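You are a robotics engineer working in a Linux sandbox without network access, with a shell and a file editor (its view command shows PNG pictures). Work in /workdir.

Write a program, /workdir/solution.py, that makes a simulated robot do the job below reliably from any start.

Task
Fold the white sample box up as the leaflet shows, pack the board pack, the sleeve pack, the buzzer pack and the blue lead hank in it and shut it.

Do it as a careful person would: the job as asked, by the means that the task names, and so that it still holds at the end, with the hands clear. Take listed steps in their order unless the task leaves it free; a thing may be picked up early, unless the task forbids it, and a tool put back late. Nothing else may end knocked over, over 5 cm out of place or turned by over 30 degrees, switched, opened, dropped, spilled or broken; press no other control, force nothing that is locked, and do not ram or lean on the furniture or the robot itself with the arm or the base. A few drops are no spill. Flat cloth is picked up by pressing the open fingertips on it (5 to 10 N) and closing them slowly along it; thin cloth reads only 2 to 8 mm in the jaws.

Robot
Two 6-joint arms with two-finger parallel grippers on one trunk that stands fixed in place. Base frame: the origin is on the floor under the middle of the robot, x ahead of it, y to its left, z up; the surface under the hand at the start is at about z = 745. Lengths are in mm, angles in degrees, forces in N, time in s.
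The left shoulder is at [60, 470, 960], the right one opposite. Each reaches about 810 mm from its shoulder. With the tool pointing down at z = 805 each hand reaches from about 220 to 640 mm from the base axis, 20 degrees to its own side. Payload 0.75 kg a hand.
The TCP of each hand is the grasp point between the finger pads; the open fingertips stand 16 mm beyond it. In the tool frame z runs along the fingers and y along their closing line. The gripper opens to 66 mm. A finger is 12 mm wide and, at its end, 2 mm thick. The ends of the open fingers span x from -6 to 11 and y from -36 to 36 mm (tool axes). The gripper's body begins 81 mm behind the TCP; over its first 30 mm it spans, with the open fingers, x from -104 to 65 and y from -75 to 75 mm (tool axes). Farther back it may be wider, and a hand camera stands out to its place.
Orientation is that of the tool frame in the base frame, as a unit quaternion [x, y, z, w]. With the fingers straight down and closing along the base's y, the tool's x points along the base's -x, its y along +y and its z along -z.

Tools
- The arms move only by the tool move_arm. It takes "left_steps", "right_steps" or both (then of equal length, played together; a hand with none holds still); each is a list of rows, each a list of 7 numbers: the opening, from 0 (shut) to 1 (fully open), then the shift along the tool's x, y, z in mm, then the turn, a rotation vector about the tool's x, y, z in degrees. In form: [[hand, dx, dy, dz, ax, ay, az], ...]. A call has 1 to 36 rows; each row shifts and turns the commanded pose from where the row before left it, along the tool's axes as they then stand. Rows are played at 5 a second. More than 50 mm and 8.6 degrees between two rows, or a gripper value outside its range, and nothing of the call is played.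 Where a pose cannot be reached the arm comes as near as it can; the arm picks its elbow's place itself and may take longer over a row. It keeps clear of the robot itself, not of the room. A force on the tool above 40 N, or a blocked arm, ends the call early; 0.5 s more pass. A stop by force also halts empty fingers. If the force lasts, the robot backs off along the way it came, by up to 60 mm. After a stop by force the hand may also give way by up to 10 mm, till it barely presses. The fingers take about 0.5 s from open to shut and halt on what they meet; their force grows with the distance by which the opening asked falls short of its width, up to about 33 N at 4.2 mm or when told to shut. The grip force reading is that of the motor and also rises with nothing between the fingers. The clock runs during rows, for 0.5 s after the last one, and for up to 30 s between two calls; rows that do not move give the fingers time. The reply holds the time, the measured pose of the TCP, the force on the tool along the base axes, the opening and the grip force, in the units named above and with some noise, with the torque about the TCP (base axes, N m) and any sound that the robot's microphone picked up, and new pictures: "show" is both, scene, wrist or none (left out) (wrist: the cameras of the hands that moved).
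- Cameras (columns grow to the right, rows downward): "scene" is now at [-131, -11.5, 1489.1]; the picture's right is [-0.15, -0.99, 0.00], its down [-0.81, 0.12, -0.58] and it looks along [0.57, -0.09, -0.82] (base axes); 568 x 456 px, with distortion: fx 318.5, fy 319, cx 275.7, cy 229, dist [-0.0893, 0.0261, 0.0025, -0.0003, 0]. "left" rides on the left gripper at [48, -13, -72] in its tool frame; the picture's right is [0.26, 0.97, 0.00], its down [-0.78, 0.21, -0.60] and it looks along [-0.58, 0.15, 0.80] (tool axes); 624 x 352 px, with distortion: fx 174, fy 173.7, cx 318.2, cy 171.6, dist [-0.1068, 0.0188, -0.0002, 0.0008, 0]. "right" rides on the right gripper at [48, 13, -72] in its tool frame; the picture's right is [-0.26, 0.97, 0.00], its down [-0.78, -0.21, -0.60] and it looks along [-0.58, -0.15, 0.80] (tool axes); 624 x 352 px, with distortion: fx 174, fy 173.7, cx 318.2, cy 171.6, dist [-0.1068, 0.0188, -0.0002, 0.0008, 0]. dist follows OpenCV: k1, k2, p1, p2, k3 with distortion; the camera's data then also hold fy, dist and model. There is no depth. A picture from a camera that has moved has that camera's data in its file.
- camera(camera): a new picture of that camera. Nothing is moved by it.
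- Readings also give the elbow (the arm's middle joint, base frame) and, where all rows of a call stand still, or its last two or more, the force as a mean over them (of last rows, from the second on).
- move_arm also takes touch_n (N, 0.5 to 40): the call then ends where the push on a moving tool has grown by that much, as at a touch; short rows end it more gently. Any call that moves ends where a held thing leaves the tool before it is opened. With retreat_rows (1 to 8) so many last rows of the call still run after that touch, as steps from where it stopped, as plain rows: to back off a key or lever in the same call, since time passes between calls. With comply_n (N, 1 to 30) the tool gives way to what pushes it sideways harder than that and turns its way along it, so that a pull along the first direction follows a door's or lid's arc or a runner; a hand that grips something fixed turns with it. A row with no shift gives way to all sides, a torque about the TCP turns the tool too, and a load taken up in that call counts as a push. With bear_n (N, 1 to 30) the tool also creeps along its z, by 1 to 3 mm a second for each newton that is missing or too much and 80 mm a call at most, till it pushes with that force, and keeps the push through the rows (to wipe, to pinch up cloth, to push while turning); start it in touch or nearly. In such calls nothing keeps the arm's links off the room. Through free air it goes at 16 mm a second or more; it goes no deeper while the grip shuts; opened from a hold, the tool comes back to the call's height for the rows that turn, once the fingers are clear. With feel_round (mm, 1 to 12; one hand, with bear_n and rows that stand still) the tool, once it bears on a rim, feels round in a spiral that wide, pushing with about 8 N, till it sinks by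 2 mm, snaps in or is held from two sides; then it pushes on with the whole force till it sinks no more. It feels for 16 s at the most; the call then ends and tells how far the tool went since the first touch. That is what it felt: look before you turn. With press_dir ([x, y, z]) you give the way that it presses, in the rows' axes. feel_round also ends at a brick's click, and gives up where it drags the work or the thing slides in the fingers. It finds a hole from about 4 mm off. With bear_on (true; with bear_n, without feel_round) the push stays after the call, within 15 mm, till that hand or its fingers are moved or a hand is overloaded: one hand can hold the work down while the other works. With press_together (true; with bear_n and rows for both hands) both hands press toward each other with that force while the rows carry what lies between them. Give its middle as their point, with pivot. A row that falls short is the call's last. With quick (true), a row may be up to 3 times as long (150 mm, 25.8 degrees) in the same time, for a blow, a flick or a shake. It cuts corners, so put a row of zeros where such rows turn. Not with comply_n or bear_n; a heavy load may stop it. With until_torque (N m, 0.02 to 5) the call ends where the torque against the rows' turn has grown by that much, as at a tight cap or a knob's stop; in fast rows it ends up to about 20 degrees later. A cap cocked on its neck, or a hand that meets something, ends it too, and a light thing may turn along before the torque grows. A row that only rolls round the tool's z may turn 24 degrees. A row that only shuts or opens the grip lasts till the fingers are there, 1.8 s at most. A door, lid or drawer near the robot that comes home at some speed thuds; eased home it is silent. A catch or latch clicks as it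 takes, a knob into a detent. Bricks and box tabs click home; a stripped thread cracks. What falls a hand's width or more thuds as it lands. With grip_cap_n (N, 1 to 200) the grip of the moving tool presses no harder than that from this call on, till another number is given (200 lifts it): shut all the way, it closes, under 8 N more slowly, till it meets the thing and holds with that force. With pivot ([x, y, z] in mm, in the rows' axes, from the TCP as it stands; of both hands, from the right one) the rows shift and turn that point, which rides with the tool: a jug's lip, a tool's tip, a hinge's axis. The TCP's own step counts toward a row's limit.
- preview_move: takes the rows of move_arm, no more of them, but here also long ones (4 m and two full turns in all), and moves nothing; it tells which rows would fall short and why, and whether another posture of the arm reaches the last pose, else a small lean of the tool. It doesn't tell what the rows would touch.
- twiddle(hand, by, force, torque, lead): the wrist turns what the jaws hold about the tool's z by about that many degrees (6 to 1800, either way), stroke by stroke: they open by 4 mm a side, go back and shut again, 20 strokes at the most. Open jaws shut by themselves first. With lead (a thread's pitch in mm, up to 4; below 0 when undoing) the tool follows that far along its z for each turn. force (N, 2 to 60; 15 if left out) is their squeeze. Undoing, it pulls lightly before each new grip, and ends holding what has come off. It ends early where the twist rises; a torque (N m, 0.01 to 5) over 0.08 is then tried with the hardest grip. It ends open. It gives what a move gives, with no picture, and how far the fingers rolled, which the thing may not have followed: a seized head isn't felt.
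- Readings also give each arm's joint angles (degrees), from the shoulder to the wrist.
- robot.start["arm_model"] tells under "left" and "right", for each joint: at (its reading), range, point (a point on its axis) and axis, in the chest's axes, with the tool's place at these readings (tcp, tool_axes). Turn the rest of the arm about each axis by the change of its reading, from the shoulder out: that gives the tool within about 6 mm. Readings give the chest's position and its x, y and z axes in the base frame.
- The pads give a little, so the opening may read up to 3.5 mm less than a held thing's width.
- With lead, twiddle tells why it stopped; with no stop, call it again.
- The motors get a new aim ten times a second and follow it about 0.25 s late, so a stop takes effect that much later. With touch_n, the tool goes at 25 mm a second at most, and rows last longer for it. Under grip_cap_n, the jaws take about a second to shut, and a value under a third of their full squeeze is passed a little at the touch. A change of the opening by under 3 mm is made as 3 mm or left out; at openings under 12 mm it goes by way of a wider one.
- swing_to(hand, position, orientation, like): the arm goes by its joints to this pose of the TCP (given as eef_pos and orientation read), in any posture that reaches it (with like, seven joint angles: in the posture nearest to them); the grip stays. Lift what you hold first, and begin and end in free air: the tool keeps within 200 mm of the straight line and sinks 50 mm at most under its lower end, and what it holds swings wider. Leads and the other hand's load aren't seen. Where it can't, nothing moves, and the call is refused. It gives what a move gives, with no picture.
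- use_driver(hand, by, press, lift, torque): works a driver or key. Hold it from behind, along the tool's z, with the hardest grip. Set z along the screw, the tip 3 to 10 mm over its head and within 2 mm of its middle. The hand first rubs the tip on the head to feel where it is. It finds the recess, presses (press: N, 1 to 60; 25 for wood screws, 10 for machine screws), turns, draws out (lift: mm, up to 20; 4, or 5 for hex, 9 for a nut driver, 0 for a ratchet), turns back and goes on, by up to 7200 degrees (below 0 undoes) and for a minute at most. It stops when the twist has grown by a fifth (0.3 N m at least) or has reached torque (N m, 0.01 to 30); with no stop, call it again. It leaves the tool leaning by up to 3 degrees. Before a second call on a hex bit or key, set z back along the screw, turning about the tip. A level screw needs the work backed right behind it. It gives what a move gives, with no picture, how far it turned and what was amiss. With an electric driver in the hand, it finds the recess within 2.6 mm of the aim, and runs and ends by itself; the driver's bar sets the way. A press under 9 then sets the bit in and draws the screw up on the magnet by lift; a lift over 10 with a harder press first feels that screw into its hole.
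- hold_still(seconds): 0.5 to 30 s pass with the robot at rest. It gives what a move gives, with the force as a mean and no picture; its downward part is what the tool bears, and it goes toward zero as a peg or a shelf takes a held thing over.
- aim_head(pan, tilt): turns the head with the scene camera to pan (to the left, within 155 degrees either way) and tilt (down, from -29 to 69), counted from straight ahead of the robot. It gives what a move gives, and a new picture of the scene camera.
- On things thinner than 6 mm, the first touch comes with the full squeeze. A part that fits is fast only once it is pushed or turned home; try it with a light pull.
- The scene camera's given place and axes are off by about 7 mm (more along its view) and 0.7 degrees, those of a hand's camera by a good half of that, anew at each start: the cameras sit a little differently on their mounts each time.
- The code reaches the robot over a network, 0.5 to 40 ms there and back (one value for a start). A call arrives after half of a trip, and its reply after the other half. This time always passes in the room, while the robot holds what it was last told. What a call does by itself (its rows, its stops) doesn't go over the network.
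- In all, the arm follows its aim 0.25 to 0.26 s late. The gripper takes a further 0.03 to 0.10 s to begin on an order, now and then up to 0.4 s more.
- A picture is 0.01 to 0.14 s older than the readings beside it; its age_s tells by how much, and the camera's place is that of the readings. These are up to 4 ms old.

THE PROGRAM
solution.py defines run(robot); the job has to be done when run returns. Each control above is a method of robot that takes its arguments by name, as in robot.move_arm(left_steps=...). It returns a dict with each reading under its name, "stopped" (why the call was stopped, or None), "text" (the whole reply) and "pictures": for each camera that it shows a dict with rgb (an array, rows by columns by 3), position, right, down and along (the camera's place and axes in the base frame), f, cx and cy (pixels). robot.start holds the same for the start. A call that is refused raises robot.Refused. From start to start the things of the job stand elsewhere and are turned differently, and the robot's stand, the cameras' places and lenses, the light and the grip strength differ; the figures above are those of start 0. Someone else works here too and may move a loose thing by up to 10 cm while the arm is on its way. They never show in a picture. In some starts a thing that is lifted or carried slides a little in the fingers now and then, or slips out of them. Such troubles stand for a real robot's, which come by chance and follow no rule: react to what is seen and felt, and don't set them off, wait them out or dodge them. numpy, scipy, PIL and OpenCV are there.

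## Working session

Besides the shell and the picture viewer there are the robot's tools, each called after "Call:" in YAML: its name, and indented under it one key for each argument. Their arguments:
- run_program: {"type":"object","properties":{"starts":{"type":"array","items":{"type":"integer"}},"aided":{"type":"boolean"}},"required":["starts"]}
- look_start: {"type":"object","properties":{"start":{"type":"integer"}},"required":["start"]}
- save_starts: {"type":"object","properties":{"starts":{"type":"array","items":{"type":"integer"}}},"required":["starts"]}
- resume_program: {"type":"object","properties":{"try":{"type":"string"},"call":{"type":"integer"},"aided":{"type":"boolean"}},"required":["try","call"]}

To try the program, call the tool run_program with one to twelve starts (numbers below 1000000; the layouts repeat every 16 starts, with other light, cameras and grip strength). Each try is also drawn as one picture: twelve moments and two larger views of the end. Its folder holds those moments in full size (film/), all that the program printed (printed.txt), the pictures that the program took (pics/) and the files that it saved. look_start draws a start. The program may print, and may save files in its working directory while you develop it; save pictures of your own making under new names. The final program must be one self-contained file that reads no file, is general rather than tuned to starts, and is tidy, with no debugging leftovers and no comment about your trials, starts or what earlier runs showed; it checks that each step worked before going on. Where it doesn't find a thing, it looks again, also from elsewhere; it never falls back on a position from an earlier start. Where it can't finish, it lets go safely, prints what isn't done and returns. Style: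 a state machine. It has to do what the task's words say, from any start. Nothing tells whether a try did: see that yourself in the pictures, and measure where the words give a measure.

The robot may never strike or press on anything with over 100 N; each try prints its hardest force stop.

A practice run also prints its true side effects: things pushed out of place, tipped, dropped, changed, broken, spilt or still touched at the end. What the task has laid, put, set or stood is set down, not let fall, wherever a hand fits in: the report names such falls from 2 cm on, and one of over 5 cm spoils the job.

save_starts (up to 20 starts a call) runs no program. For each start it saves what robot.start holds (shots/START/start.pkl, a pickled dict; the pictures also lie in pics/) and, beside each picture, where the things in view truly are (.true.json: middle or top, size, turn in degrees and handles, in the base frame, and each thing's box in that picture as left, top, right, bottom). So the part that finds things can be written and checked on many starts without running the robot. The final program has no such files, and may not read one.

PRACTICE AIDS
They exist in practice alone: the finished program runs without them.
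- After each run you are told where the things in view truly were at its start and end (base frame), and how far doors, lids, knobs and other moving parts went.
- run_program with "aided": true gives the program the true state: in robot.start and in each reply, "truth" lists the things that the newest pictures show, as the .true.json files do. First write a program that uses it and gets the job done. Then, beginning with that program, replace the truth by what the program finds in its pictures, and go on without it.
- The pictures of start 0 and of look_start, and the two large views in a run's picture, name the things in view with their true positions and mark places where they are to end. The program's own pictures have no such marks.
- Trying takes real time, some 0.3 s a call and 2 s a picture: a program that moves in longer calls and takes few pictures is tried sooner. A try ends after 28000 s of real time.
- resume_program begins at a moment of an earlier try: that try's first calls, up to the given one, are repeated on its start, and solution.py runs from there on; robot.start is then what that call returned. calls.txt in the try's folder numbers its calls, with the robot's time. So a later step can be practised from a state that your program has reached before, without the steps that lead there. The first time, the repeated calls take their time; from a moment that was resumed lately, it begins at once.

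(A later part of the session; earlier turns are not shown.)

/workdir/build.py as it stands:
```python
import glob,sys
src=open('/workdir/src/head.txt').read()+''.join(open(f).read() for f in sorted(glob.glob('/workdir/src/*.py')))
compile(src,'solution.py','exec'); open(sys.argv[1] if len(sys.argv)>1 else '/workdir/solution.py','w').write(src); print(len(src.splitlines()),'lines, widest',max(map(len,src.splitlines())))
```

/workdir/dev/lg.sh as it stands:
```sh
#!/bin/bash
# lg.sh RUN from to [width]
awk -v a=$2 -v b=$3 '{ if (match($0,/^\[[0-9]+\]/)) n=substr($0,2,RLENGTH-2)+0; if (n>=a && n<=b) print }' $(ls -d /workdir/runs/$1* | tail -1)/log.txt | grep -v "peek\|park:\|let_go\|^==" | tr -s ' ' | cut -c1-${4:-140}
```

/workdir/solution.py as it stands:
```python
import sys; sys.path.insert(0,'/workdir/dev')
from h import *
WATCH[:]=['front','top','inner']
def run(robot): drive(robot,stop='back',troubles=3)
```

```bash
cd /workdir && dev/lg.sh 109_start680010 176 222 170; echo; dev/lg.sh 109_start161 124 134 150
```

```text
[176] felt:1412 l [-92.7 106.6 28.7] lag [ 0.6 0.7 -0.7] o 1.7 F 4 
[177] fold_ear:1428 l [-68.2 51.2 28.1] lag [-0.9 -2.3 -0.1] o 2.0 F 8 
[179] fold_ear:1432 l [-54.4 76. 27.6] lag [-0.1 1. 0.4] o 23.8 F 13 
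[180] felt:1412 l [-55. 77.7 41.1] lag [ 0.5 -0.8 -1.1] o 1.7 F 6 
[181] fold_ear:1435 l [-55.2 77.8 73.1] lag [ 0.7 -0.8 1.9] o 19.8 F 10 
[182] fold_ear:1424 l [ 94.7 -118.1 74.1] lag [-0.8 -0.1 0.9] o 55.8 F 24 
[183] fold_ear:1424 SEE left (195, 1) [369.5 200.4 1.8] err [ 3.9 -4.8 -0.6] rbe=88/88 lbe=88/85
[184] felt:1412 l [ 93.8 -117.1 26.2] lag [ 0.2 -1.1 1.8] o 1.7 F 11 
[185] fold_ear:1428 l [ 63.3 -39.7 27.7] lag [-0.2 -0. 0.3] o 1.7 F 16 fw=-1 in=1
[187] fold_ear:1432 l [ 43.4 -77.6 28.7] lag [ 0.1 0.3 -0.7] o 23.8 F 17 fw=-1 in=1
[188] felt:1412 l [ 40.6 -79.9 47.9] lag [ 3. 2.6 -7.9] o 0.0 F 14 fw=1
[189] felt:1416 l [ 40. -78.6 75.5] lag [ 3.5 1.3 -0.5] o 24.1 F 8 
TROUBLE in ears call 189: the right front ear does not stay in [1443, 1434]
[199] step:1836 SEE scene (287, 7) [365.3 199.7 2.3] err [ 3. -3.5 -0.1] rbe=88/88 rfe=88/88 lbe=88/85 lfe=-32/-33
[201] bring:1348 SEE scene (276, 8) [365.4 199.7 2.3] err [ 3.1 -3.6 -0.1] rbe=88/88 rfe=88/88 lbe=88/85 lfe=-32/-33
[202] pin:1336 r [ -1.6 -197.5 65.6] lag [1.6 2.5 4.4] o 60.1 F 6 
[203] pin:1336 SEE right (101, 12) [366.5 200. 2.2] err [ 4.1 -3.2 -0.2] rbe=88/88 lbe=88/85
[204] pin:1337 r [ 0.6 -179.7 13.7] lag [-0.6 -0.3 0.3] o 60.1 F 13 
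[205] pin:1338 r [ -0.1 -180.1 5.6] lag [ 0.1 0.1 -0.6] o 59.7 F 10 
[206] fold_ear:1424 l [ 93.3 -115.2 76.4] lag [ 0.7 -3. -1.4] o 56.1 F 23 
[207] fold_ear:1424 SEE left (194, 2) [366.1 198.6 2.1] err [ 3.7 -5. -0.4] rbe=88/88 lbe=88/85
[208] felt:1412 l [ 92.2 -116.5 23.5] lag [ 1.8 -1.6 4.5] o 0.0 F 16 
[209] felt:1416 l [ 93.3 -118.8 73.8] lag [0.7 0.7 1.2] o 56.1 F 9 
[210] felt:1412 l [ 45.3 -94.3 26.8] lag [2.3 0.4 1.2] o 1.7 F 7 
[211] fold_ear:1428 l [ 63. -38.6 27.4] lag [ 0.1 -1.2 0.6] o 1.7 F 16 
[213] fold_ear:1432 l [ 43.7 -76.9 27.8] lag [-0.1 -0.4 0.2] o 23.8 F 16 
[214] felt:1412 l [ 41.1 -77.7 37.3] lag [2.4 0.4 2.7] o 1.7 F 12 
[215] fold_ear:1435 l [ 41.6 -78.4 73. ] lag [1.9 1.1 2. ] o 19.8 F 9 
[216] fold_ear:1424 l [ -91.7 -107.8 74.4] lag [-0.4 0.5 0.6] o 55.8 F 11 
[217] fold_ear:1424 SEE left (64, 9) [367.3 199.6 1.7] err [ 3.7 -3.4 -0.2] rbe=88/88 lbe=88/85 lfe=-31/-33
[218] felt:1412 l [ -92.1 -107.7 27.7] lag [0. 0.4 0.3] o 1.7 F 6 
[219] fold_ear:1428 l [-68. -50.7 28.4] lag [-1. 1.7 -0.4] o 2.0 F 17 fw=-1 in=1
[221] fold_ear:1432 l [-55.4 -77.5 28.5] lag [ 0.9 0.5 -0.5] o 23.8 F 11 
[222] felt:1412 l [-55.1 -78.1 40.3] lag [ 0.6 1.2 -0.3] o 1.7 F 7 

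[124] stroke:1173 l [-77.7 13.2 4.1] lag [ 2.8 -3.2 -1.1] o 58.1 F 22 
[125] stroke:1180 l [-66.1 9.7 -0.5] lag [-10.8 0.3 5.1] o 40.3 F 22 fw=1
[126] stroke:1183 l [-81.2 10.8 16.3] lag [ 0.7 -0.8 1. ] o 65.9 F 14 
[127] raise_side:1269 l [-77.6 10.8 57.4] lag [ 1.1 -0.8 0.6] o 65.9 F 14 
[128] raise_side:1270 SEE left (94, 1) [390.2 205.3 -0.2] err [-0.6 -0.7 -0.2] rs=72/74 ls=8/9
[129] stroke:1172 l [-74.4 10.2 15.9] lag [-1.1 -0.2 -0.9] o 65.9 F 7 
[130] stroke:1173 l [-75.6 13.1 4.1] lag [ 1.2 -3.1 -1.1] o 58.8 F 19 
[131] stroke:1180 l [-68.2 7.7 3.5] lag [0. 0. 0.] o 46.6 F 12 
TROUBLE in sides call 131: a move ended early: stopped in row 15 (left hand): the force on the tool passed its limit at 40 N (the readings are from af
```

```bash
cd /workdir && python3 build.py && cp solution.py dev/built_ctx15a.py && wc -l solution.py && awk '{ if (length($0)>m) m=length($0) } END {print m}' solution.py && python3 -m pyflakes solution.py 2>&1 | head; diff dev/built_ctx14b.py solution.py; python3 -c "
for n in (730000,740001,750002,760003,770004,780005,790006,800007,810008,820009,830010,840014): print(n,n%16,end='; ')"
```

```text
1855 lines, widest 120
1855 solution.py
120
python3.13: No module named pyflakes
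1129c1129,1130
< FRONTS = [{}, LOCKED] + [dict(zip(LOCKED, shape)) for shape in ((0, 0, 0), (35, 0, 0), (48, 42, 5), (48, 40, 55))]
---
> FRONTS = [{}, LOCKED] + [dict(zip(LOCKED, shape)) for shape in (
>     (0, 0, 0), (35, 0, 0), (48, 42, 5), (48, 40, 55), (0, 30, 0), (0, 65, 0))]
1453c1454
<     def see_front(self, expected):
---
>     def see_front(self, expected, *cameras):
1455c1456
<         self.locate('right', 'scene', guesses=[expected] + FRONTS[1:])
---
>         self.locate(*cameras, guesses=[expected] + FRONTS[1:])
1458,1459c1459,1464
<     def front(self):
<         """The left hand lifts the blank so that the right fingers get under its front end and push the wall up."""
---
>     def scoop_front(self):
>         """The left hand lifts the blank so that the right fingers get under its front end and push the wall up.
> 
>         The card buckles at a crease if it is pushed along its length, or if an ear rests on the wall. So the fingers
>         begin on the arc of the card's end, and the left hand leans its side outward meanwhile.
>         """
1461,1463d1465
<         if self.belief.angle('front') > 20:
<             return 'roll'
<         self.hold_side()
1467,1471c1469,1473
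<         self.move(right, box.way((-10, -202, 14)), Way(), free=True)
<         self.move(left, Way(p + 30 * EZ, turn(box.axes[:, 0] * rad(-5)) @ R), pace=8)
<         self.move(right, box.way((-10, -182, 10)), pace=8)
<         self.play({right: right.line([box.way((-10, -170, 18)), box.way((-5, -150, 30))], pace=4),
<                    left: left.line([Way(p, R)], pace=4)})
---
>         self.move(right, box.way((-10, -204, 14)), Way(), free=True)
>         self.move(left, Way(p + 45 * EZ, turn(box.axes @ rad([-5, -3, 0])) @ R), pace=8)
>         self.move(right, box.way((-10, -174, 9)), pace=8)
>         self.play({right: right.line([box.way((-10, -167, 22))], pace=2.5),
>                    left: left.line([Way(p, turn(box.axes @ rad([0, -3, 0])) @ R)], pace=4)})
1474,1477c1476,1504
<         self.move(right, box.way((0, -125, 36)), box.way((10, -105, 40)), box.way((10, -83, 40), push=3 * EY),
<                   box.way((10, -200, 40), push=0), box.way((10, -215, 95)), pace=8)
<         if self.see_front({'front': 35}) < 20:
<             raise Trouble('the front wall does not come up')
---
>         self.move(right, box.way((-10, -157, 36)), box.way((-5, -140, 42)), box.way((0, -122, 42)),
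>                   box.way((10, -105, 40)), box.way((10, -83, 40), push=3 * EY), box.way((10, -200, 40), push=0),
>                   box.way((10, -215, 95)), pace=8)
>         self.move(left, Way(p, R))
> 
>     def draw_front(self):
>         """Grip an inner wall that stands up from the flat front wall, and draw both upright."""
>         arm, front, top, inner = self.right, *map(self.belief.angle, LOCKED)
> 
>         def way(k, off=0.0, opening=None):
>             angles = {'front': front + (88 - front) * k, 'top': top * (1 - k), 'inner': inner * (1 - k)}
>             axes = leaning(np.clip(90 - sum(angles.values()), -20, 45))
>             point = self.box.local(self.panel('inner', angles=angles).point(0, -165, 0))
>             return self.box.way(point - off * axes[:, 2], axes, opening)
> 
>         self.carry(self.left, self.work_x, 60)
>         self.approach(arm, way(0, 60, 44))
>         self.move(arm, way(0), pace=12)
>         self.grip(arm, 0.8, 5, 'the inner wall', grip_cap_n=200)
>         self.move(arm, *[way(k) for k in np.linspace(0, 1, 19)], *dwell(5), way(0.8), way(0.6), way(0.4), pace=8)
>         self.move(arm, *dwell(4, opening=50), way(0.4, 55), pace=12)
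> 
>     def front(self):
>         front, top, inner = map(self.belief.angle, LOCKED)
>         if front < 20:
>             self.hold_side()
>             (self.draw_front if top + inner > 40 else self.scoop_front)()
>             if self.see_front({'front': 35}, 'scene', 'right') < 20:
>                 raise Trouble('the front wall does not come up')
1495c1522
<         box, self.heard = self.box, ''
---
>         box, top, inner, self.heard = self.box, self.belief.angle('top'), self.belief.angle('inner'), ''
1503,1504c1530
<         unbent = self.belief.angle('top') + self.belief.angle('inner') < 15
<         if unbent:
---
>         if top + inner < 30:
1515c1541
<         out = 2.5 if unbent else 0
---
>         out = 2.5 if inner < 30 else 0
1533c1559
<         if self.see_front(LOCKED) < 80:
---
>         if self.see_front(LOCKED, 'right', 'scene') < 80:
730000 0; 740001 1; 750002 2; 760003 3; 770004 4; 780005 5; 790006 6; 800007 7; 810008 8; 820009 9; 830010 10; 840014 14; 
```

Call:
run_program:
  starts: [730000,740001,750002,760003,770004,780005,790006,800007,810008,820009,830010,840014]

```text
start 730000: the program ran to its end; ended at 855 s after 334 calls; force stops 0; side effects: none; picture: runs/110_start730000/film.png
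truly, at the start (base frame, mm): white sample box middle [323.0, 157.0, 746.0], turned -15.0 degrees; board pack middle [537.0, -38.0, 755.0], turned 11.0 degrees; white sample box inside top [324.0, 158.0, 748.0], turned -15.0 degrees; sleeve pack middle [432.0, -53.0, 754.0], turned 56.0 degrees; buzzer pack middle [495.0, -153.0, 754.0], turned -14.0 degrees; blue lead hank middle [323.0, -251.0, 755.0], turned 108.0 degrees; white sample box right front ear middle [403.0, 26.0, 746.0], turned to -0.0 degrees (shut 90.0, open 0.0); white sample box inner wall middle [280.0, 1.0, 746.0], turned to -0.0 degrees (shut 90.0, open 0.0); white sample box front wall middle [295.0, 56.0, 746.0], turned to -0.0 degrees (shut 90.0, open 0.0); white sample box wall top middle [288.0, 28.0, 746.0], turned to -0.0 degrees (shut 90.0, open 0.0); white sample box left front ear middle [187.0, 85.0, 746.0], turned to -0.0 degrees (shut 90.0, open 0.0); white sample box left side middle [215.0, 187.0, 746.0], turned to -0.0 degrees (shut 90.0, open 0.0); white sample box right side middle [431.0, 127.0, 746.0], turned to 0.0 degrees (shut 90.0, open 0.0); white sample box back wall middle [351.0, 258.0, 746.0], turned to -0.0 degrees (shut 90.0, open 0.0); white sample box left back ear middle [243.0, 287.0, 746.0], turned to 0.0 degrees (shut 90.0, open 0.0); white sample box right back ear middle [459.0, 228.0, 746.0], turned to 0.0 degrees (shut 90.0, open 0.0)
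truly, at the end (base frame, mm): white sample box middle [374.0, -22.0, 746.0], turned -1.0 degrees; board pack middle [404.0, 7.0, 758.0], turned -1.0 degrees; white sample box inside top [374.0, -21.0, 748.0], turned -1.0 degrees; sleeve pack middle [337.0, 10.0, 757.0], turned -3.0 degrees; blue lead hank middle [342.0, -45.0, 758.0], turned 179.0 degrees; white sample box wall top middle [372.0, -98.0, 798.0], turned to 88.9 degrees (shut 90.0, open 0.0); white sample box left front ear middle [315.0, -97.0, 772.0], turned to 89.6 degrees (shut 90.0, open 0.0); white sample box front wall middle [372.0, -102.0, 772.0], turned to 89.4 degrees (shut 90.0, open 0.0); white sample box inner wall middle [372.0, -95.0, 772.0], turned to 90.3 degrees (shut 90.0, open 0.0); white sample box left back ear middle [318.0, 55.0, 772.0], turned to 89.5 degrees (shut 90.0, open 0.0); white sample box back wall middle [376.0, 58.0, 772.0], turned to 87.7 degrees (shut 90.0, open 0.0); leaflet middle [676.0, 252.0, 878.0], turned -100.0 degrees
truly, parts that move: white sample box right front ear turns from 90 (shut) to 0 (open) degrees: -0 at the start, -44.2 to 148.1 on the way, 89.6 at the end; white sample box inner wall turns from 90 (shut) to 0 (open) degrees: -0 at the start, -0 to 111.3 on the way, 90.3 at the end; white sample box front wall turns from 90 (shut) to 0 (open) degrees: -0 at the start, -1.5 to 90.4 on the way, 89.4 at the end; white sample box wall top turns from 90 (shut) to 0 (open) degrees: -0 at the start, -0.2 to 89.5 on the way, 88.9 at the end; white sample box left front ear turns from 90 (shut) to 0 (open) degrees: -0 at the start, -58.4 to 142.7 on the way, 89.6 at the end; white sample box left side turns from 90 (shut) to 0 (open) degrees: -0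 at the start, -0 to 154.6 on the way, 89.7 at the end; white sample box right side turns from 90 (shut) to 0 (open) degrees: 0 at the start, 0 to 150.6 on the way, 89.8 at the end; white sample box back wall turns from 90 (shut) to 0 (open) degrees: -0 at the start, -1.2 to 90.5 on the way, 87.7 at the end

start 740001: the program ran to its end; ended at 898 s after 356 calls; force stops 0; side effects: none; picture: runs/110_start740001/film.png
truly, at the start (base frame, mm): white sample box middle [377.0, 215.0, 746.0], turned 32.0 degrees; board pack middle [427.0, -55.0, 755.0], turned -7.0 degrees; white sample box inside top [376.0, 216.0, 748.0], turned 32.0 degrees; sleeve pack middle [313.0, -139.0, 754.0], turned -118.0 degrees; buzzer pack middle [570.0, 3.0, 754.0], turned 9.0 degrees; blue lead hank middle [410.0, -147.0, 755.0], turned 127.0 degrees; white sample box left front ear middle [337.0, 67.0, 746.0], turned to -0.0 degrees (shut 90.0, open 0.0); white sample box left side middle [282.0, 156.0, 746.0], turned to 0.0 degrees (shut 90.0, open 0.0); white sample box inner wall middle [463.0, 77.0, 746.0], turned to -0.0 degrees (shut 90.0, open 0.0); white sample box wall top middle [448.0, 101.0, 746.0], turned to -0.0 degrees (shut 90.0, open 0.0); white sample box left back ear middle [227.0, 245.0, 746.0], turned to 0.0 degrees (shut 90.0, open 0.0); white sample box front wall middle [432.0, 126.0, 746.0], turned to -0.0 degrees (shut 90.0, open 0.0); white sample box back wall middle [322.0, 304.0, 746.0], turned to -0.0 degrees (shut 90.0, open 0.0); white sample box left lid wing middle [182.0, 338.0, 746.0], turned to 0.0 degrees (shut 90.0, open 0.0); white sample box right side middle [473.0, 274.0, 746.0], turned to -0.0 degrees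 (shut 90.0, open 0.0); white sample box right front ear middle [528.0, 185.0, 746.0], turned to -0.0 degrees (shut 90.0, open 0.0)
truly, at the end (base frame, mm): white sample box middle [375.0, -22.0, 746.0], turned -1.0 degrees; board pack middle [408.0, 7.0, 758.0], turned -2.0 degrees; white sample box inside top [375.0, -21.0, 748.0], turned -1.0 degrees; sleeve pack middle [340.0, 8.0, 757.0], turned 179.0 degrees; buzzer pack middle [415.0, -48.0, 757.0], turned -1.0 degrees; blue lead hank middle [343.0, -50.0, 758.0], turned 179.0 degrees; white sample box wall top middle [373.0, -98.0, 798.0], turned to 89.7 degrees (shut 90.0, open 0.0); white sample box left front ear middle [316.0, -97.0, 772.0], turned to 89.6 degrees (shut 90.0, open 0.0); white sample box front wall middle [373.0, -102.0, 772.0], turned to 89.4 degrees (shut 90.0, open 0.0); white sample box inner wall middle [373.0, -95.0, 772.0], turned to 89.5 degrees (shut 90.0, open 0.0); white sample box left back ear middle [318.0, 55.0, 772.0], turned to 89.5 degrees (shut 90.0, open 0.0); white sample box back wall middle [376.0, 57.0, 772.0], turned to 88.2 degrees (shut 90.0, open 0.0)
truly, parts that move: white sample box left front ear turns from 90 (shut) to 0 (open) degrees: -0 at the start, -60.6 to 141.6 on the way, 89.6 at the end; white sample box left side turns from 90 (shut) to 0 (open) degrees: 0 at the start, 0 to 155.3 on the way, 89.7 at the end; white sample box inner wall turns from 90 (shut) to 0 (open) degrees: -0 at the start, -0 to 111.6 on the way, 89.5 at the end; white sample box wall top turns from 90 (shut) to 0 (open) degrees: -0 at the start, -0.2 to 89.9 on the way, 89.7 at the end; white sample box left back ear turns from 90 (shut) to 0 (open) degrees: 0 at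 the start, -60.6 to 144.6 on the way, 89.5 at the end; white sample box front wall turns from 90 (shut) to 0 (open) degrees: -0 at the start, -2.4 to 90.2 on the way, 89.4 at the end; white sample box back wall turns from 90 (shut) to 0 (open) degrees: -0 at the start, -0.8 to 90.5 on the way, 88.2 at the end; white sample box left lid wing turns from 90 (shut) to 0 (open) degrees: 0 at the start, 0 to 158.2 on the way, 92.2 at the end

start 750002: the program ran to its end; ended at 866 s after 341 calls; force stops 1, the hardest at 40 N; side effects: none; picture: runs/110_start750002/film.png
truly, at the start (base frame, mm): white sample box middle [463.0, 227.0, 746.0], turned 8.0 degrees; board pack middle [607.0, -44.0, 755.0], turned -72.0 degrees; white sample box inside top [463.0, 229.0, 748.0], turned 8.0 degrees; sleeve pack middle [318.0, -6.0, 754.0], turned -167.0 degrees; buzzer pack middle [394.0, -221.0, 754.0], turned 146.0 degrees; blue lead hank middle [426.0, -139.0, 755.0], turned -144.0 degrees; white sample box left side middle [352.0, 211.0, 746.0], turned to 0.0 degrees (shut 90.0, open 0.0); white sample box left back ear middle [338.0, 315.0, 746.0], turned to 0.0 degrees (shut 90.0, open 0.0); white sample box left front ear middle [366.0, 107.0, 746.0], turned to -0.0 degrees (shut 90.0, open 0.0); white sample box back wall middle [448.0, 331.0, 746.0], turned to -0.0 degrees (shut 90.0, open 0.0); white sample box front wall middle [477.0, 123.0, 746.0], turned to -0.0 degrees (shut 90.0, open 0.0); white sample box wall top middle [481.0, 94.0, 746.0], turned to -0.0 degrees (shut 90.0, open 0.0); white sample box inner wall middle [485.0, 66.0, 746.0], turned to -0.0 degrees (shut 90.0, open 0.0); white sample box left lid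 wing middle [334.0, 418.0, 746.0], turned to 0.0 degrees (shut 90.0, open 0.0); white sample box right side middle [574.0, 242.0, 746.0], turned to 0.0 degrees (shut 90.0, open 0.0); white sample box lid middle [435.0, 429.0, 746.0], turned to 0.0 degrees (shut 90.0, open 0.0)
truly, at the end (base frame, mm): white sample box middle [374.0, -30.0, 746.0], turned 0.0 degrees; board pack middle [410.0, 3.0, 758.0], turned 1.0 degrees; white sample box inside top [374.0, -28.0, 748.0], turned 0.0 degrees; sleeve pack middle [342.0, 1.0, 757.0], turned 180.0 degrees; buzzer pack middle [417.0, -54.0, 757.0], turned -178.0 degrees; blue lead hank middle [345.0, -56.0, 758.0], turned -179.0 degrees; white sample box wall top middle [375.0, -106.0, 797.0], turned to 91.7 degrees (shut 90.0, open 0.0); white sample box left front ear middle [317.0, -106.0, 772.0], turned to 89.6 degrees (shut 90.0, open 0.0); white sample box front wall middle [375.0, -109.0, 772.0], turned to 89.4 degrees (shut 90.0, open 0.0); white sample box inner wall middle [375.0, -102.0, 772.0], turned to 87.5 degrees (shut 90.0, open 0.0); white sample box right front ear middle [432.0, -106.0, 772.0], turned to 89.6 degrees (shut 90.0, open 0.0); white sample box left back ear middle [316.0, 46.0, 772.0], turned to 89.6 degrees (shut 90.0, open 0.0); white sample box back wall middle [374.0, 49.0, 772.0], turned to 89.7 degrees (shut 90.0, open 0.0); white sample box left side middle [288.0, -30.0, 772.0], turned to 89.5 degrees (shut 90.0, open 0.0)
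truly, parts that move: white sample box left side turns from 90 (shut) to 0 (open) degrees: 0 at the start, 0 to 154.2 on the way, 89.5 at the end; white sample box left back ear turns from 90 (shut) to 0 (open) degrees: 0 at the start, -57 to 144.9 on the way, 89.6 at the end; white sample box left front ear turns from 90 (shut) to 0 (open) degrees: -0 at the start, -57 to 141.2 on the way, 89.6 at the end; white sample box back wall turns from 90 (shut) to 0 (open) degrees: -0 at the start, -1.5 to 90.5 on the way, 89.7 at the end; white sample box front wall turns from 90 (shut) to 0 (open) degrees: -0 at the start, -3.2 to 90.5 on the way, 89.4 at the end; white sample box wall top turns from 90 (shut) to 0 (open) degrees: -0 at the start, -0.2 to 92.1 on the way, 91.7 at the end; white sample box inner wall turns from 90 (shut) to 0 (open) degrees: -0 at the start, -0 to 112.3 on the way, 87.5 at the end; white sample box left lid wing turns from 90 (shut) to 0 (open) degrees: 0 at the start, 0 to 158.6 on the way, 92.1 at the end
sides: a move ended early: stopped in row 2 (left hand): the force on the tool passed its limit at 40 N (the readings are from after the stop); the commanded pose is now the measured one

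start 760003: the program ran to its end; ended at 813 s after 314 calls; force stops 0; side effects: none; picture: runs/110_start760003/film.png
truly, at the start (base frame, mm): white sample box middle [496.0, 202.0, 746.0], turned -4.0 degrees; board pack middle [576.0, -38.0, 755.0], turned -151.0 degrees; white sample box inside top [496.0, 203.0, 748.0], turned -4.0 degrees; sleeve pack middle [391.0, -178.0, 754.0], turned 65.0 degrees; buzzer pack middle [554.0, -271.0, 754.0], turned 6.0 degrees; blue lead hank middle [474.0, -107.0, 755.0], turned 128.0 degrees; white sample box left front ear middle [377.0, 105.0, 746.0], turned to -0.0 degrees (shut 90.0, open 0.0); white sample box left side middle [384.0, 210.0, 746.0], turned to -0.0 degrees (shut 90.0, open 0.0); white sample box front wall middle [488.0, 97.0, 746.0], turned to -0.0 degrees (shut 90.0, open 0.0); white sample box wall top middle [486.0, 68.0, 746.0], turned to -0.0 degrees (shut 90.0, open 0.0); white sample box inner wall middle [484.0, 40.0, 746.0], turned to -0.0 degrees (shut 90.0, open 0.0); white sample box left back ear middle [392.0, 314.0, 746.0], turned to 0.0 degrees (shut 90.0, open 0.0); white sample box back wall middle [503.0, 306.0, 746.0], turned to -0.0 degrees (shut 90.0, open 0.0); white sample box right front ear middle [600.0, 89.0, 746.0], turned to -0.0 degrees (shut 90.0, open 0.0); white sample box right side middle [608.0, 194.0, 746.0], turned to -0.0 degrees (shut 90.0, open 0.0); white sample box left lid wing middle [409.0, 416.0, 746.0], turned to 0.0 degrees (shut 90.0, open 0.0)
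truly, at the end (base frame, mm): white sample box middle [393.0, -27.0, 746.0], turned -4.0 degrees; board pack middle [426.0, 6.0, 758.0], turned 177.0 degrees; white sample box inside top [393.0, -25.0, 748.0], turned -4.0 degrees; sleeve pack middle [357.0, 7.0, 757.0], turned -1.0 degrees; buzzer pack middle [430.0, -50.0, 757.0], turned -5.0 degrees; white sample box wall top middle [388.0, -103.0, 798.0], turned to 88.9 degrees (shut 90.0, open 0.0); white sample box left front ear middle [331.0, -99.0, 772.0], turned to 89.6 degrees (shut 90.0, open 0.0); white sample box front wall middle [388.0, -106.0, 772.0], turned to 89.4 degrees (shut 90.0, open 0.0); white sample box inner wall middle [388.0, -99.0, 773.0], turned to 90.3 degrees (shut 90.0, open 0.0); white sample box left back ear middle [340.0, 53.0, 772.0], turned to 89.5 degrees (shut 90.0, open 0.0); white sample box back wall middle [398.0, 53.0, 772.0], turned to 87.6 degrees (shut 90.0, open 0.0)
truly, parts that move: white sample box left front ear turns from 90 (shut) to 0 (open) degrees: -0 at the start, -54.8 to 142.1 on the way, 89.6 at the end; white sample box left side turns from 90 (shut) to 0 (open) degrees: -0 at the start, -0 to 153.6 on the way, 89.8 at the end; white sample box front wall turns from 90 (shut) to 0 (open) degrees: -0 at the start, -1.9 to 90.5 on the way, 89.4 at the end; white sample box wall top turns from 90 (shut) to 0 (open) degrees: -0 at the start, -0.2 to 90.2 on the way, 88.9 at the end; white sample box inner wall turns from 90 (shut) to 0 (open) degrees: -0 at the start, -0 to 112.5 on the way, 90.3 at the end; white sample box left back ear turns from 90 (shut) to 0 (open) degrees: 0 at the start, -54.7 to 143.3 on the way, 89.5 at the end; white sample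 box back wall turns from 90 (shut) to 0 (open) degrees: -0 at the start, -0.9 to 90.5 on the way, 87.6 at the end; white sample box right front ear turns from 90 (shut) to 0 (open) degrees: -0 at the start, -46 to 148.2 on the way, 89.6 at the end

start 770004: the program ran to its end; ended at 872 s after 349 calls; force stops 1, the hardest at 40 N; side effects: none; picture: runs/110_start770004/film.png
truly, at the start (base frame, mm): white sample box middle [375.0, 219.0, 746.0], turned 20.0 degrees; board pack middle [312.0, -40.0, 755.0], turned 61.0 degrees; white sample box inside top [375.0, 220.0, 748.0], turned 20.0 degrees; sleeve pack middle [549.0, -122.0, 754.0], turned 86.0 degrees; buzzer pack middle [477.0, -52.0, 754.0], turned -164.0 degrees; blue lead hank middle [338.0, -173.0, 755.0], turned -64.0 degrees; white sample box left front ear middle [307.0, 81.0, 746.0], turned to -0.0 degrees (shut 90.0, open 0.0); white sample box left side middle [270.0, 180.0, 746.0], turned to 0.0 degrees (shut 90.0, open 0.0); white sample box front wall middle [412.0, 121.0, 746.0], turned to -0.0 degrees (shut 90.0, open 0.0); white sample box wall top middle [422.0, 93.0, 746.0], turned to -0.0 degrees (shut 90.0, open 0.0); white sample box inner wall middle [432.0, 67.0, 746.0], turned to -0.0 degrees (shut 90.0, open 0.0); white sample box left back ear middle [234.0, 277.0, 746.0], turned to 0.0 degrees (shut 90.0, open 0.0); white sample box back wall middle [339.0, 317.0, 746.0], turned to -0.0 degrees (shut 90.0, open 0.0); white sample box right front ear middle [517.0, 159.0, 746.0], turned to -0.0 degrees (shut 90.0, open 0.0); white sample box right side middle [480.0, 258.0, 746.0], turned to -0.0 degrees (shut 90.0, open 0.0); white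 sample box left lid wing middle [208.0, 378.0, 746.0], turned to 0.0 degrees (shut 90.0, open 0.0)
truly, at the end (base frame, mm): white sample box middle [372.0, -23.0, 746.0], turned -2.0 degrees; board pack middle [404.0, 6.0, 758.0], turned -2.0 degrees; white sample box inside top [372.0, -21.0, 748.0], turned -2.0 degrees; sleeve pack middle [335.0, 8.0, 757.0], turned -4.0 degrees; buzzer pack middle [409.0, -50.0, 757.0], turned 177.0 degrees; blue lead hank middle [337.0, -49.0, 758.0], turned -1.0 degrees; white sample box wall top middle [369.0, -99.0, 798.0], turned to 89.3 degrees (shut 90.0, open 0.0); white sample box left front ear middle [312.0, -97.0, 772.0], turned to 89.6 degrees (shut 90.0, open 0.0); white sample box front wall middle [369.0, -102.0, 772.0], turned to 89.4 degrees (shut 90.0, open 0.0); white sample box inner wall middle [370.0, -95.0, 772.0], turned to 89.9 degrees (shut 90.0, open 0.0); white sample box left back ear middle [315.0, 55.0, 772.0], turned to 89.5 degrees (shut 90.0, open 0.0); white sample box back wall middle [374.0, 57.0, 772.0], turned to 87.6 degrees (shut 90.0, open 0.0); white sample box right back ear middle [432.0, 52.0, 772.0], turned to 89.5 degrees (shut 90.0, open 0.0)
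truly, parts that move: white sample box left front ear turns from 90 (shut) to 0 (open) degrees: -0 at the start, -48.2 to 140.9 on the way, 89.6 at the end; white sample box left side turns from 90 (shut) to 0 (open) degrees: 0 at the start, 0 to 152.2 on the way, 89.5 at the end; white sample box front wall turns from 90 (shut) to 0 (open) degrees: -0 at the start, -4.1 to 90.5 on the way, 89.4 at the end; white sample box wall top turns from 90 (shut) to 0 (open) degrees: -0 at the start, -0.2 to 89.4 on the way, 89.3 at the end; white sample box inner wall turns from 90 (shut) to 0 (open) degrees: -0 at the start, -0 to 111.4 on the way, 89.9 at the end; white sample box left back ear turns from 90 (shut) to 0 (open) degrees: 0 at the start, -48.3 to 145.1 on the way, 89.5 at the end; white sample box back wall turns from 90 (shut) to 0 (open) degrees: -0 at the start, -1 to 90.5 on the way, 87.6 at the end; white sample box right front ear turns from 90 (shut) to 0 (open) degrees: -0 at the start, -54 to 148.2 on the way, 89.6 at the end
sides: a move ended early: stopped in row 8 (left hand): the force on the tool passed its limit at 40 N (the readings are from after the stop); the commanded pose is now the measured one

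start 780005: the program ran to its end; ended at 856 s after 331 calls; force stops 0; side effects: none; picture: runs/110_start780005/film.png
truly, at the start (base frame, mm): white sample box middle [328.0, 86.0, 746.0], turned 12.0 degrees; board pack middle [330.0, -187.0, 755.0], turned 115.0 degrees; white sample box inside top [327.0, 88.0, 748.0], turned 12.0 degrees; sleeve pack middle [494.0, -329.0, 754.0], turned 46.0 degrees; buzzer pack middle [497.0, -119.0, 754.0], turned -140.0 degrees; blue lead hank middle [318.0, -301.0, 755.0], turned -18.0 degrees; white sample box front wall middle [350.0, -16.0, 746.0], turned to -0.0 degrees (shut 90.0, open 0.0); white sample box left front ear middle [240.0, -40.0, 746.0], turned to -0.0 degrees (shut 90.0, open 0.0); white sample box left side middle [218.0, 63.0, 746.0], turned to 0.0 degrees (shut 90.0, open 0.0); white sample box wall top middle [356.0, -44.0, 746.0], turned to -0.0 degrees (shut 90.0, open 0.0); white sample box inner wall middle [362.0, -72.0, 746.0], turned to -0.0 degrees (shut 90.0, open 0.0); white sample box back wall middle [306.0, 189.0, 746.0], turned to -0.0 degrees (shut 90.0, open 0.0); white sample box left back ear middle [197.0, 165.0, 746.0], turned to 0.0 degrees (shut 90.0, open 0.0); white sample box right front ear middle [459.0, 7.0, 746.0], turned to -0.0 degrees (shut 90.0, open 0.0); white sample box right side middle [438.0, 110.0, 746.0], turned to -0.0 degrees (shut 90.0, open 0.0); white sample box right back ear middle [416.0, 212.0, 746.0], turned to 0.0 degrees (shut 90.0, open 0.0)
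truly, at the end (base frame, mm): white sample box middle [374.0, -19.0, 746.0], turned -1.0 degrees; board pack middle [407.0, 12.0, 758.0], turned 178.0 degrees; white sample box inside top [374.0, -18.0, 748.0], turned -1.0 degrees; sleeve pack middle [337.0, 13.0, 757.0], turned -1.0 degrees; buzzer pack middle [411.0, -41.0, 757.0], turned 180.0 degrees; blue lead hank middle [339.0, -43.0, 758.0], turned 0.0 degrees; white sample box wall top middle [373.0, -95.0, 798.0], turned to 89.9 degrees (shut 90.0, open 0.0); white sample box left front ear middle [316.0, -95.0, 772.0], turned to 89.6 degrees (shut 90.0, open 0.0); white sample box front wall middle [373.0, -99.0, 772.0], turned to 89.4 degrees (shut 90.0, open 0.0); white sample box inner wall middle [373.0, -92.0, 772.0], turned to 89.3 degrees (shut 90.0, open 0.0); white sample box right front ear middle [431.0, -96.0, 772.0], turned to 89.6 degrees (shut 90.0, open 0.0); white sample box left back ear middle [317.0, 57.0, 772.0], turned to 89.5 degrees (shut 90.0, open 0.0); white sample box back wall middle [375.0, 60.0, 772.0], turned to 88.4 degrees (shut 90.0, open 0.0)
truly, parts that move: white sample box front wall turns from 90 (shut) to 0 (open) degrees: -0 at the start, -1.3 to 90.4 on the way, 89.4 at the end; white sample box left front ear turns from 90 (shut) to 0 (open) degrees: -0 at the start, -56 to 144.5 on the way, 89.6 at the end; white sample box left side turns from 90 (shut) to 0 (open) degrees: 0 at the start, 0 to 153.9 on the way, 89.5 at the end; white sample box wall top turns from 90 (shut) to 0 (open) degrees: -0 at the start, -0.2 to 90.3 on the way, 89.9 at the end; white sample box inner wall turns from 90 (shut) to 0 (open) degrees: -0 at the start, -0 to 111.2 on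 the way, 89.3 at the end; white sample box back wall turns from 90 (shut) to 0 (open) degrees: -0 at the start, -1 to 90.5 on the way, 88.4 at the end; white sample box left back ear turns from 90 (shut) to 0 (open) degrees: 0 at the start, -55.9 to 143.5 on the way, 89.5 at the end; white sample box right front ear turns from 90 (shut) to 0 (open) degrees: -0 at the start, -39.3 to 147.4 on the way, 89.6 at the end

start 790006: the program ran to its end; ended at 864 s after 339 calls; force stops 0; side effects: none; picture: runs/110_start790006/film.png
truly, at the start (base frame, mm): white sample box middle [463.0, 254.0, 746.0], turned 30.0 degrees; board pack middle [422.0, -187.0, 755.0], turned -51.0 degrees; white sample box inside top [462.0, 255.0, 748.0], turned 30.0 degrees; sleeve pack middle [350.0, -21.0, 754.0], turned 14.0 degrees; buzzer pack middle [475.0, -27.0, 754.0], turned -137.0 degrees; blue lead hank middle [601.0, -42.0, 755.0], turned -11.0 degrees; white sample box left side middle [366.0, 197.0, 746.0], turned to 0.0 degrees (shut 90.0, open 0.0); white sample box left back ear middle [314.0, 287.0, 746.0], turned to 0.0 degrees (shut 90.0, open 0.0); white sample box left front ear middle [419.0, 107.0, 746.0], turned to -0.0 degrees (shut 90.0, open 0.0); white sample box back wall middle [410.0, 344.0, 746.0], turned to -0.0 degrees (shut 90.0, open 0.0); white sample box left lid wing middle [270.0, 382.0, 746.0], turned to 0.0 degrees (shut 90.0, open 0.0); white sample box front wall middle [516.0, 163.0, 746.0], turned to -0.0 degrees (shut 90.0, open 0.0); white sample box inner wall middle [545.0, 114.0, 746.0], turned to -0.0 degrees (shut 90.0, open 0.0); white sample box wall top middle [530.0, 139.0, 746.0], turned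 to -0.0 degrees (shut 90.0, open 0.0); white sample box lid middle [360.0, 430.0, 746.0], turned to -0.0 degrees (shut 90.0, open 0.0); white sample box right side middle [560.0, 311.0, 746.0], turned to -0.0 degrees (shut 90.0, open 0.0)
truly, at the end (base frame, mm): white sample box middle [375.0, -20.0, 746.0], turned 0.0 degrees; board pack middle [408.0, 11.0, 758.0], turned 2.0 degrees; white sample box inside top [375.0, -18.0, 748.0], turned 0.0 degrees; sleeve pack middle [340.0, 11.0, 757.0], turned 0.0 degrees; buzzer pack middle [414.0, -44.0, 757.0], turned 180.0 degrees; blue lead hank middle [343.0, -46.0, 758.0], turned 2.0 degrees; white sample box wall top middle [374.0, -96.0, 797.0], turned to 91.8 degrees (shut 90.0, open 0.0); white sample box left front ear middle [317.0, -95.0, 772.0], turned to 89.6 degrees (shut 90.0, open 0.0); white sample box front wall middle [374.0, -99.0, 772.0], turned to 89.4 degrees (shut 90.0, open 0.0); white sample box inner wall middle [374.0, -92.0, 772.0], turned to 87.4 degrees (shut 90.0, open 0.0); white sample box left back ear middle [317.0, 56.0, 772.0], turned to 89.5 degrees (shut 90.0, open 0.0); white sample box back wall middle [375.0, 60.0, 772.0], turned to 87.6 degrees (shut 90.0, open 0.0)
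truly, parts that move: white sample box left side turns from 90 (shut) to 0 (open) degrees: 0 at the start, 0 to 154.6 on the way, 89.4 at the end; white sample box left back ear turns from 90 (shut) to 0 (open) degrees: 0 at the start, -58.2 to 146.1 on the way, 89.5 at the end; white sample box left front ear turns from 90 (shut) to 0 (open) degrees: -0 at the start, -58.2 to 140.3 on the way, 89.6 at the end; white sample box back wall turns from 90 (shut) to 0 (open) degrees: -0 at the start, -1 to 90.5 on the way, 87.6 at the end; white sample box left lid wing turns from 90 (shut) to 0 (open) degrees: 0 at the start, 0 to 158.9 on the way, 91.3 at the end; white sample box front wall turns from 90 (shut) to 0 (open) degrees: -0 at the start, -4.7 to 90.2 on the way, 89.4 at the end; white sample box inner wall turns from 90 (shut) to 0 (open) degrees: -0 at the start, -0.1 to 114.6 on the way, 87.4 at the end; white sample box wall top turns from 90 (shut) to 0 (open) degrees: -0 at the start, -0.2 to 92.1 on the way, 91.8 at the end

start 800007: the program ran to its end; ended at 795 s after 301 calls; force stops 0; side effects: none; picture: runs/110_start800007/film.png
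truly, at the start (base frame, mm): white sample box middle [449.0, 90.0, 746.0], turned -29.0 degrees; board pack middle [575.0, -375.0, 755.0], turned 55.0 degrees; white sample box inside top [450.0, 92.0, 748.0], turned -29.0 degrees; sleeve pack middle [345.0, -306.0, 754.0], turned 106.0 degrees; buzzer pack middle [543.0, -116.0, 754.0], turned 150.0 degrees; blue lead hank middle [551.0, -270.0, 755.0], turned -45.0 degrees; white sample box left front ear middle [300.0, 54.0, 746.0], turned to -0.0 degrees (shut 90.0, open 0.0); white sample box front wall middle [398.0, -1.0, 746.0], turned to -0.0 degrees (shut 90.0, open 0.0); white sample box wall top middle [384.0, -26.0, 746.0], turned to -0.0 degrees (shut 90.0, open 0.0); white sample box inner wall middle [370.0, -51.0, 746.0], turned to -0.0 degrees (shut 90.0, open 0.0); white sample box left side middle [351.0, 145.0, 746.0], turned to -0.0 degrees (shut 90.0, open 0.0); white sample box right front ear middle [495.0, -56.0, 746.0], turned to -0.0 degrees (shut 90.0, open 0.0); white sample box right side middle [547.0, 35.0, 746.0], turned to 0.0 degrees (shut 90.0, open 0.0); white sample box left back ear middle [403.0, 236.0, 746.0], turned to 0.0 degrees (shut 90.0, open 0.0); white sample box back wall middle [501.0, 181.0, 746.0], turned to -0.0 degrees (shut 90.0, open 0.0); white sample box right back ear middle [598.0, 126.0, 746.0], turned to 0.0 degrees (shut 90.0, open 0.0)
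truly, at the end (base frame, mm): white sample box middle [377.0, -28.0, 746.0], turned -1.0 degrees; board pack middle [407.0, 3.0, 758.0], turned 0.0 degrees; white sample box inside top [377.0, -26.0, 748.0], turned -1.0 degrees; sleeve pack middle [342.0, 4.0, 757.0], turned -178.0 degrees; buzzer pack middle [417.0, -52.0, 757.0], turned 179.0 degrees; blue lead hank middle [344.0, -51.0, 758.0], turned 0.0 degrees; white sample box wall top middle [376.0, -104.0, 798.0], turned to 88.3 degrees (shut 90.0, open 0.0); white sample box left front ear middle [318.0, -102.0, 772.0], turned to 89.6 degrees (shut 90.0, open 0.0); white sample box front wall middle [376.0, -107.0, 772.0], turned to 89.4 degrees (shut 90.0, open 0.0); white sample box inner wall middle [376.0, -100.0, 773.0], turned to 90.8 degrees (shut 90.0, open 0.0); white sample box left back ear middle [321.0, 50.0, 772.0], turned to 89.4 degrees (shut 90.0, open 0.0); white sample box back wall middle [379.0, 53.0, 772.0], turned to 87.6 degrees (shut 90.0, open 0.0)
truly, parts that move: white sample box left front ear turns from 90 (shut) to 0 (open) degrees: -0 at the start, -58.2 to 142.8 on the way, 89.6 at the end; white sample box front wall turns from 90 (shut) to 0 (open) degrees: -0 at the start, -2.7 to 90.5 on the way, 89.4 at the end; white sample box wall top turns from 90 (shut) to 0 (open) degrees: -0 at the start, -0.2 to 89.6 on the way, 88.3 at the end; white sample box inner wall turns from 90 (shut) to 0 (open) degrees: -0 at the start, -0.1 to 111.2 on the way, 90.8 at the end; white sample box left side turns from 90 (shut) to 0 (open) degrees: -0 at the start, -0 to 154.5 on the way, 89.6 at the end; white sample box right front ear turns from 90 (shut) to 0 (open) degrees: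 -0 at the start, -52.5 to 147.8 on the way, 89.6 at the end; white sample box right side turns from 90 (shut) to 0 (open) degrees: 0 at the start, 0 to 152.9 on the way, 89.9 at the end; white sample box left back ear turns from 90 (shut) to 0 (open) degrees: 0 at the start, -58.2 to 143.2 on the way, 89.4 at the end

start 810008: the program ran to its end; ended at 826 s after 322 calls; force stops 0; side effects: none; picture: runs/110_start810008/film.png
truly, at the start (base frame, mm): white sample box middle [457.0, 166.0, 746.0], turned -14.0 degrees; board pack middle [540.0, -97.0, 755.0], turned 174.0 degrees; white sample box inside top [458.0, 168.0, 748.0], turned -14.0 degrees; sleeve pack middle [388.0, -183.0, 754.0], turned -146.0 degrees; buzzer pack middle [385.0, -70.0, 754.0], turned 26.0 degrees; blue lead hank middle [543.0, -192.0, 755.0], turned 62.0 degrees; white sample box left side middle [349.0, 194.0, 746.0], turned to 0.0 degrees (shut 90.0, open 0.0); white sample box left front ear middle [323.0, 93.0, 746.0], turned to -0.0 degrees (shut 90.0, open 0.0); white sample box front wall middle [431.0, 65.0, 746.0], turned to -0.0 degrees (shut 90.0, open 0.0); white sample box left back ear middle [375.0, 295.0, 746.0], turned to 0.0 degrees (shut 90.0, open 0.0); white sample box wall top middle [424.0, 37.0, 746.0], turned to -0.0 degrees (shut 90.0, open 0.0); white sample box back wall middle [483.0, 268.0, 746.0], turned to -0.0 degrees (shut 90.0, open 0.0); white sample box inner wall middle [417.0, 9.0, 746.0], turned to -0.0 degrees (shut 90.0, open 0.0); white sample box right side middle [566.0, 139.0, 746.0], turned to 0.0 degrees (shut 90.0, open 0.0); white sample box right front ear middle [540.0, 37.0, 746.0], turned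 to -0.0 degrees (shut 90.0, open 0.0); white sample box right back ear middle [592.0, 240.0, 746.0], turned to 0.0 degrees (shut 90.0, open 0.0)
truly, at the end (base frame, mm): white sample box middle [377.0, -23.0, 746.0], turned 0.0 degrees; board pack middle [412.0, 6.0, 758.0], turned 180.0 degrees; white sample box inside top [377.0, -21.0, 748.0], turned 0.0 degrees; sleeve pack middle [341.0, 5.0, 757.0], turned 179.0 degrees; buzzer pack middle [417.0, -48.0, 757.0], turned 0.0 degrees; white sample box wall top middle [377.0, -99.0, 797.0], turned to 92.1 degrees (shut 90.0, open 0.0); white sample box left front ear middle [320.0, -99.0, 772.0], turned to 89.6 degrees (shut 90.0, open 0.0); white sample box front wall middle [377.0, -102.0, 772.0], turned to 89.4 degrees (shut 90.0, open 0.0); white sample box inner wall middle [377.0, -95.0, 772.0], turned to 87.1 degrees (shut 90.0, open 0.0); white sample box lid flap middle [377.0, -90.0, 775.0], turned to 86.7 degrees (shut 90.0, open 0.0); white sample box left back ear middle [319.0, 53.0, 772.0], turned to 89.4 degrees (shut 90.0, open 0.0); white sample box back wall middle [377.0, 57.0, 772.0], turned to 87.6 degrees (shut 90.0, open 0.0)
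truly, parts that move: white sample box left side turns from 90 (shut) to 0 (open) degrees: 0 at the start, 0 to 153.7 on the way, 89.5 at the end; white sample box left front ear turns from 90 (shut) to 0 (open) degrees: -0 at the start, -55.3 to 141.7 on the way, 89.6 at the end; white sample box front wall turns from 90 (shut) to 0 (open) degrees: -0 at the start, -2.1 to 90.4 on the way, 89.4 at the end; white sample box left back ear turns from 90 (shut) to 0 (open) degrees: 0 at the start, -55.2 to 143.9 on the way, 89.4 at the end; white sample box wall top turns from 90 (shut) to 0 (open) degrees: -0 at the start, -0.2 to 92.4 on the way, 92.1 at the end; white sample box back wall turns from 90 (shut) to 0 (open) degrees: -0 at the start, -1.2 to 90.5 on the way, 87.6 at the end; white sample box inner wall turns from 90 (shut) to 0 (open) degrees: -0 at the start, -0 to 112.5 on the way, 87.1 at the end; white sample box right side turns from 90 (shut) to 0 (open) degrees: 0 at the start, 0 to 150.6 on the way, 89.9 at the end

start 820009: the program ran to its end; ended at 852 s after 331 calls; force stops 0; side effects: none; picture: runs/110_start820009/film.png
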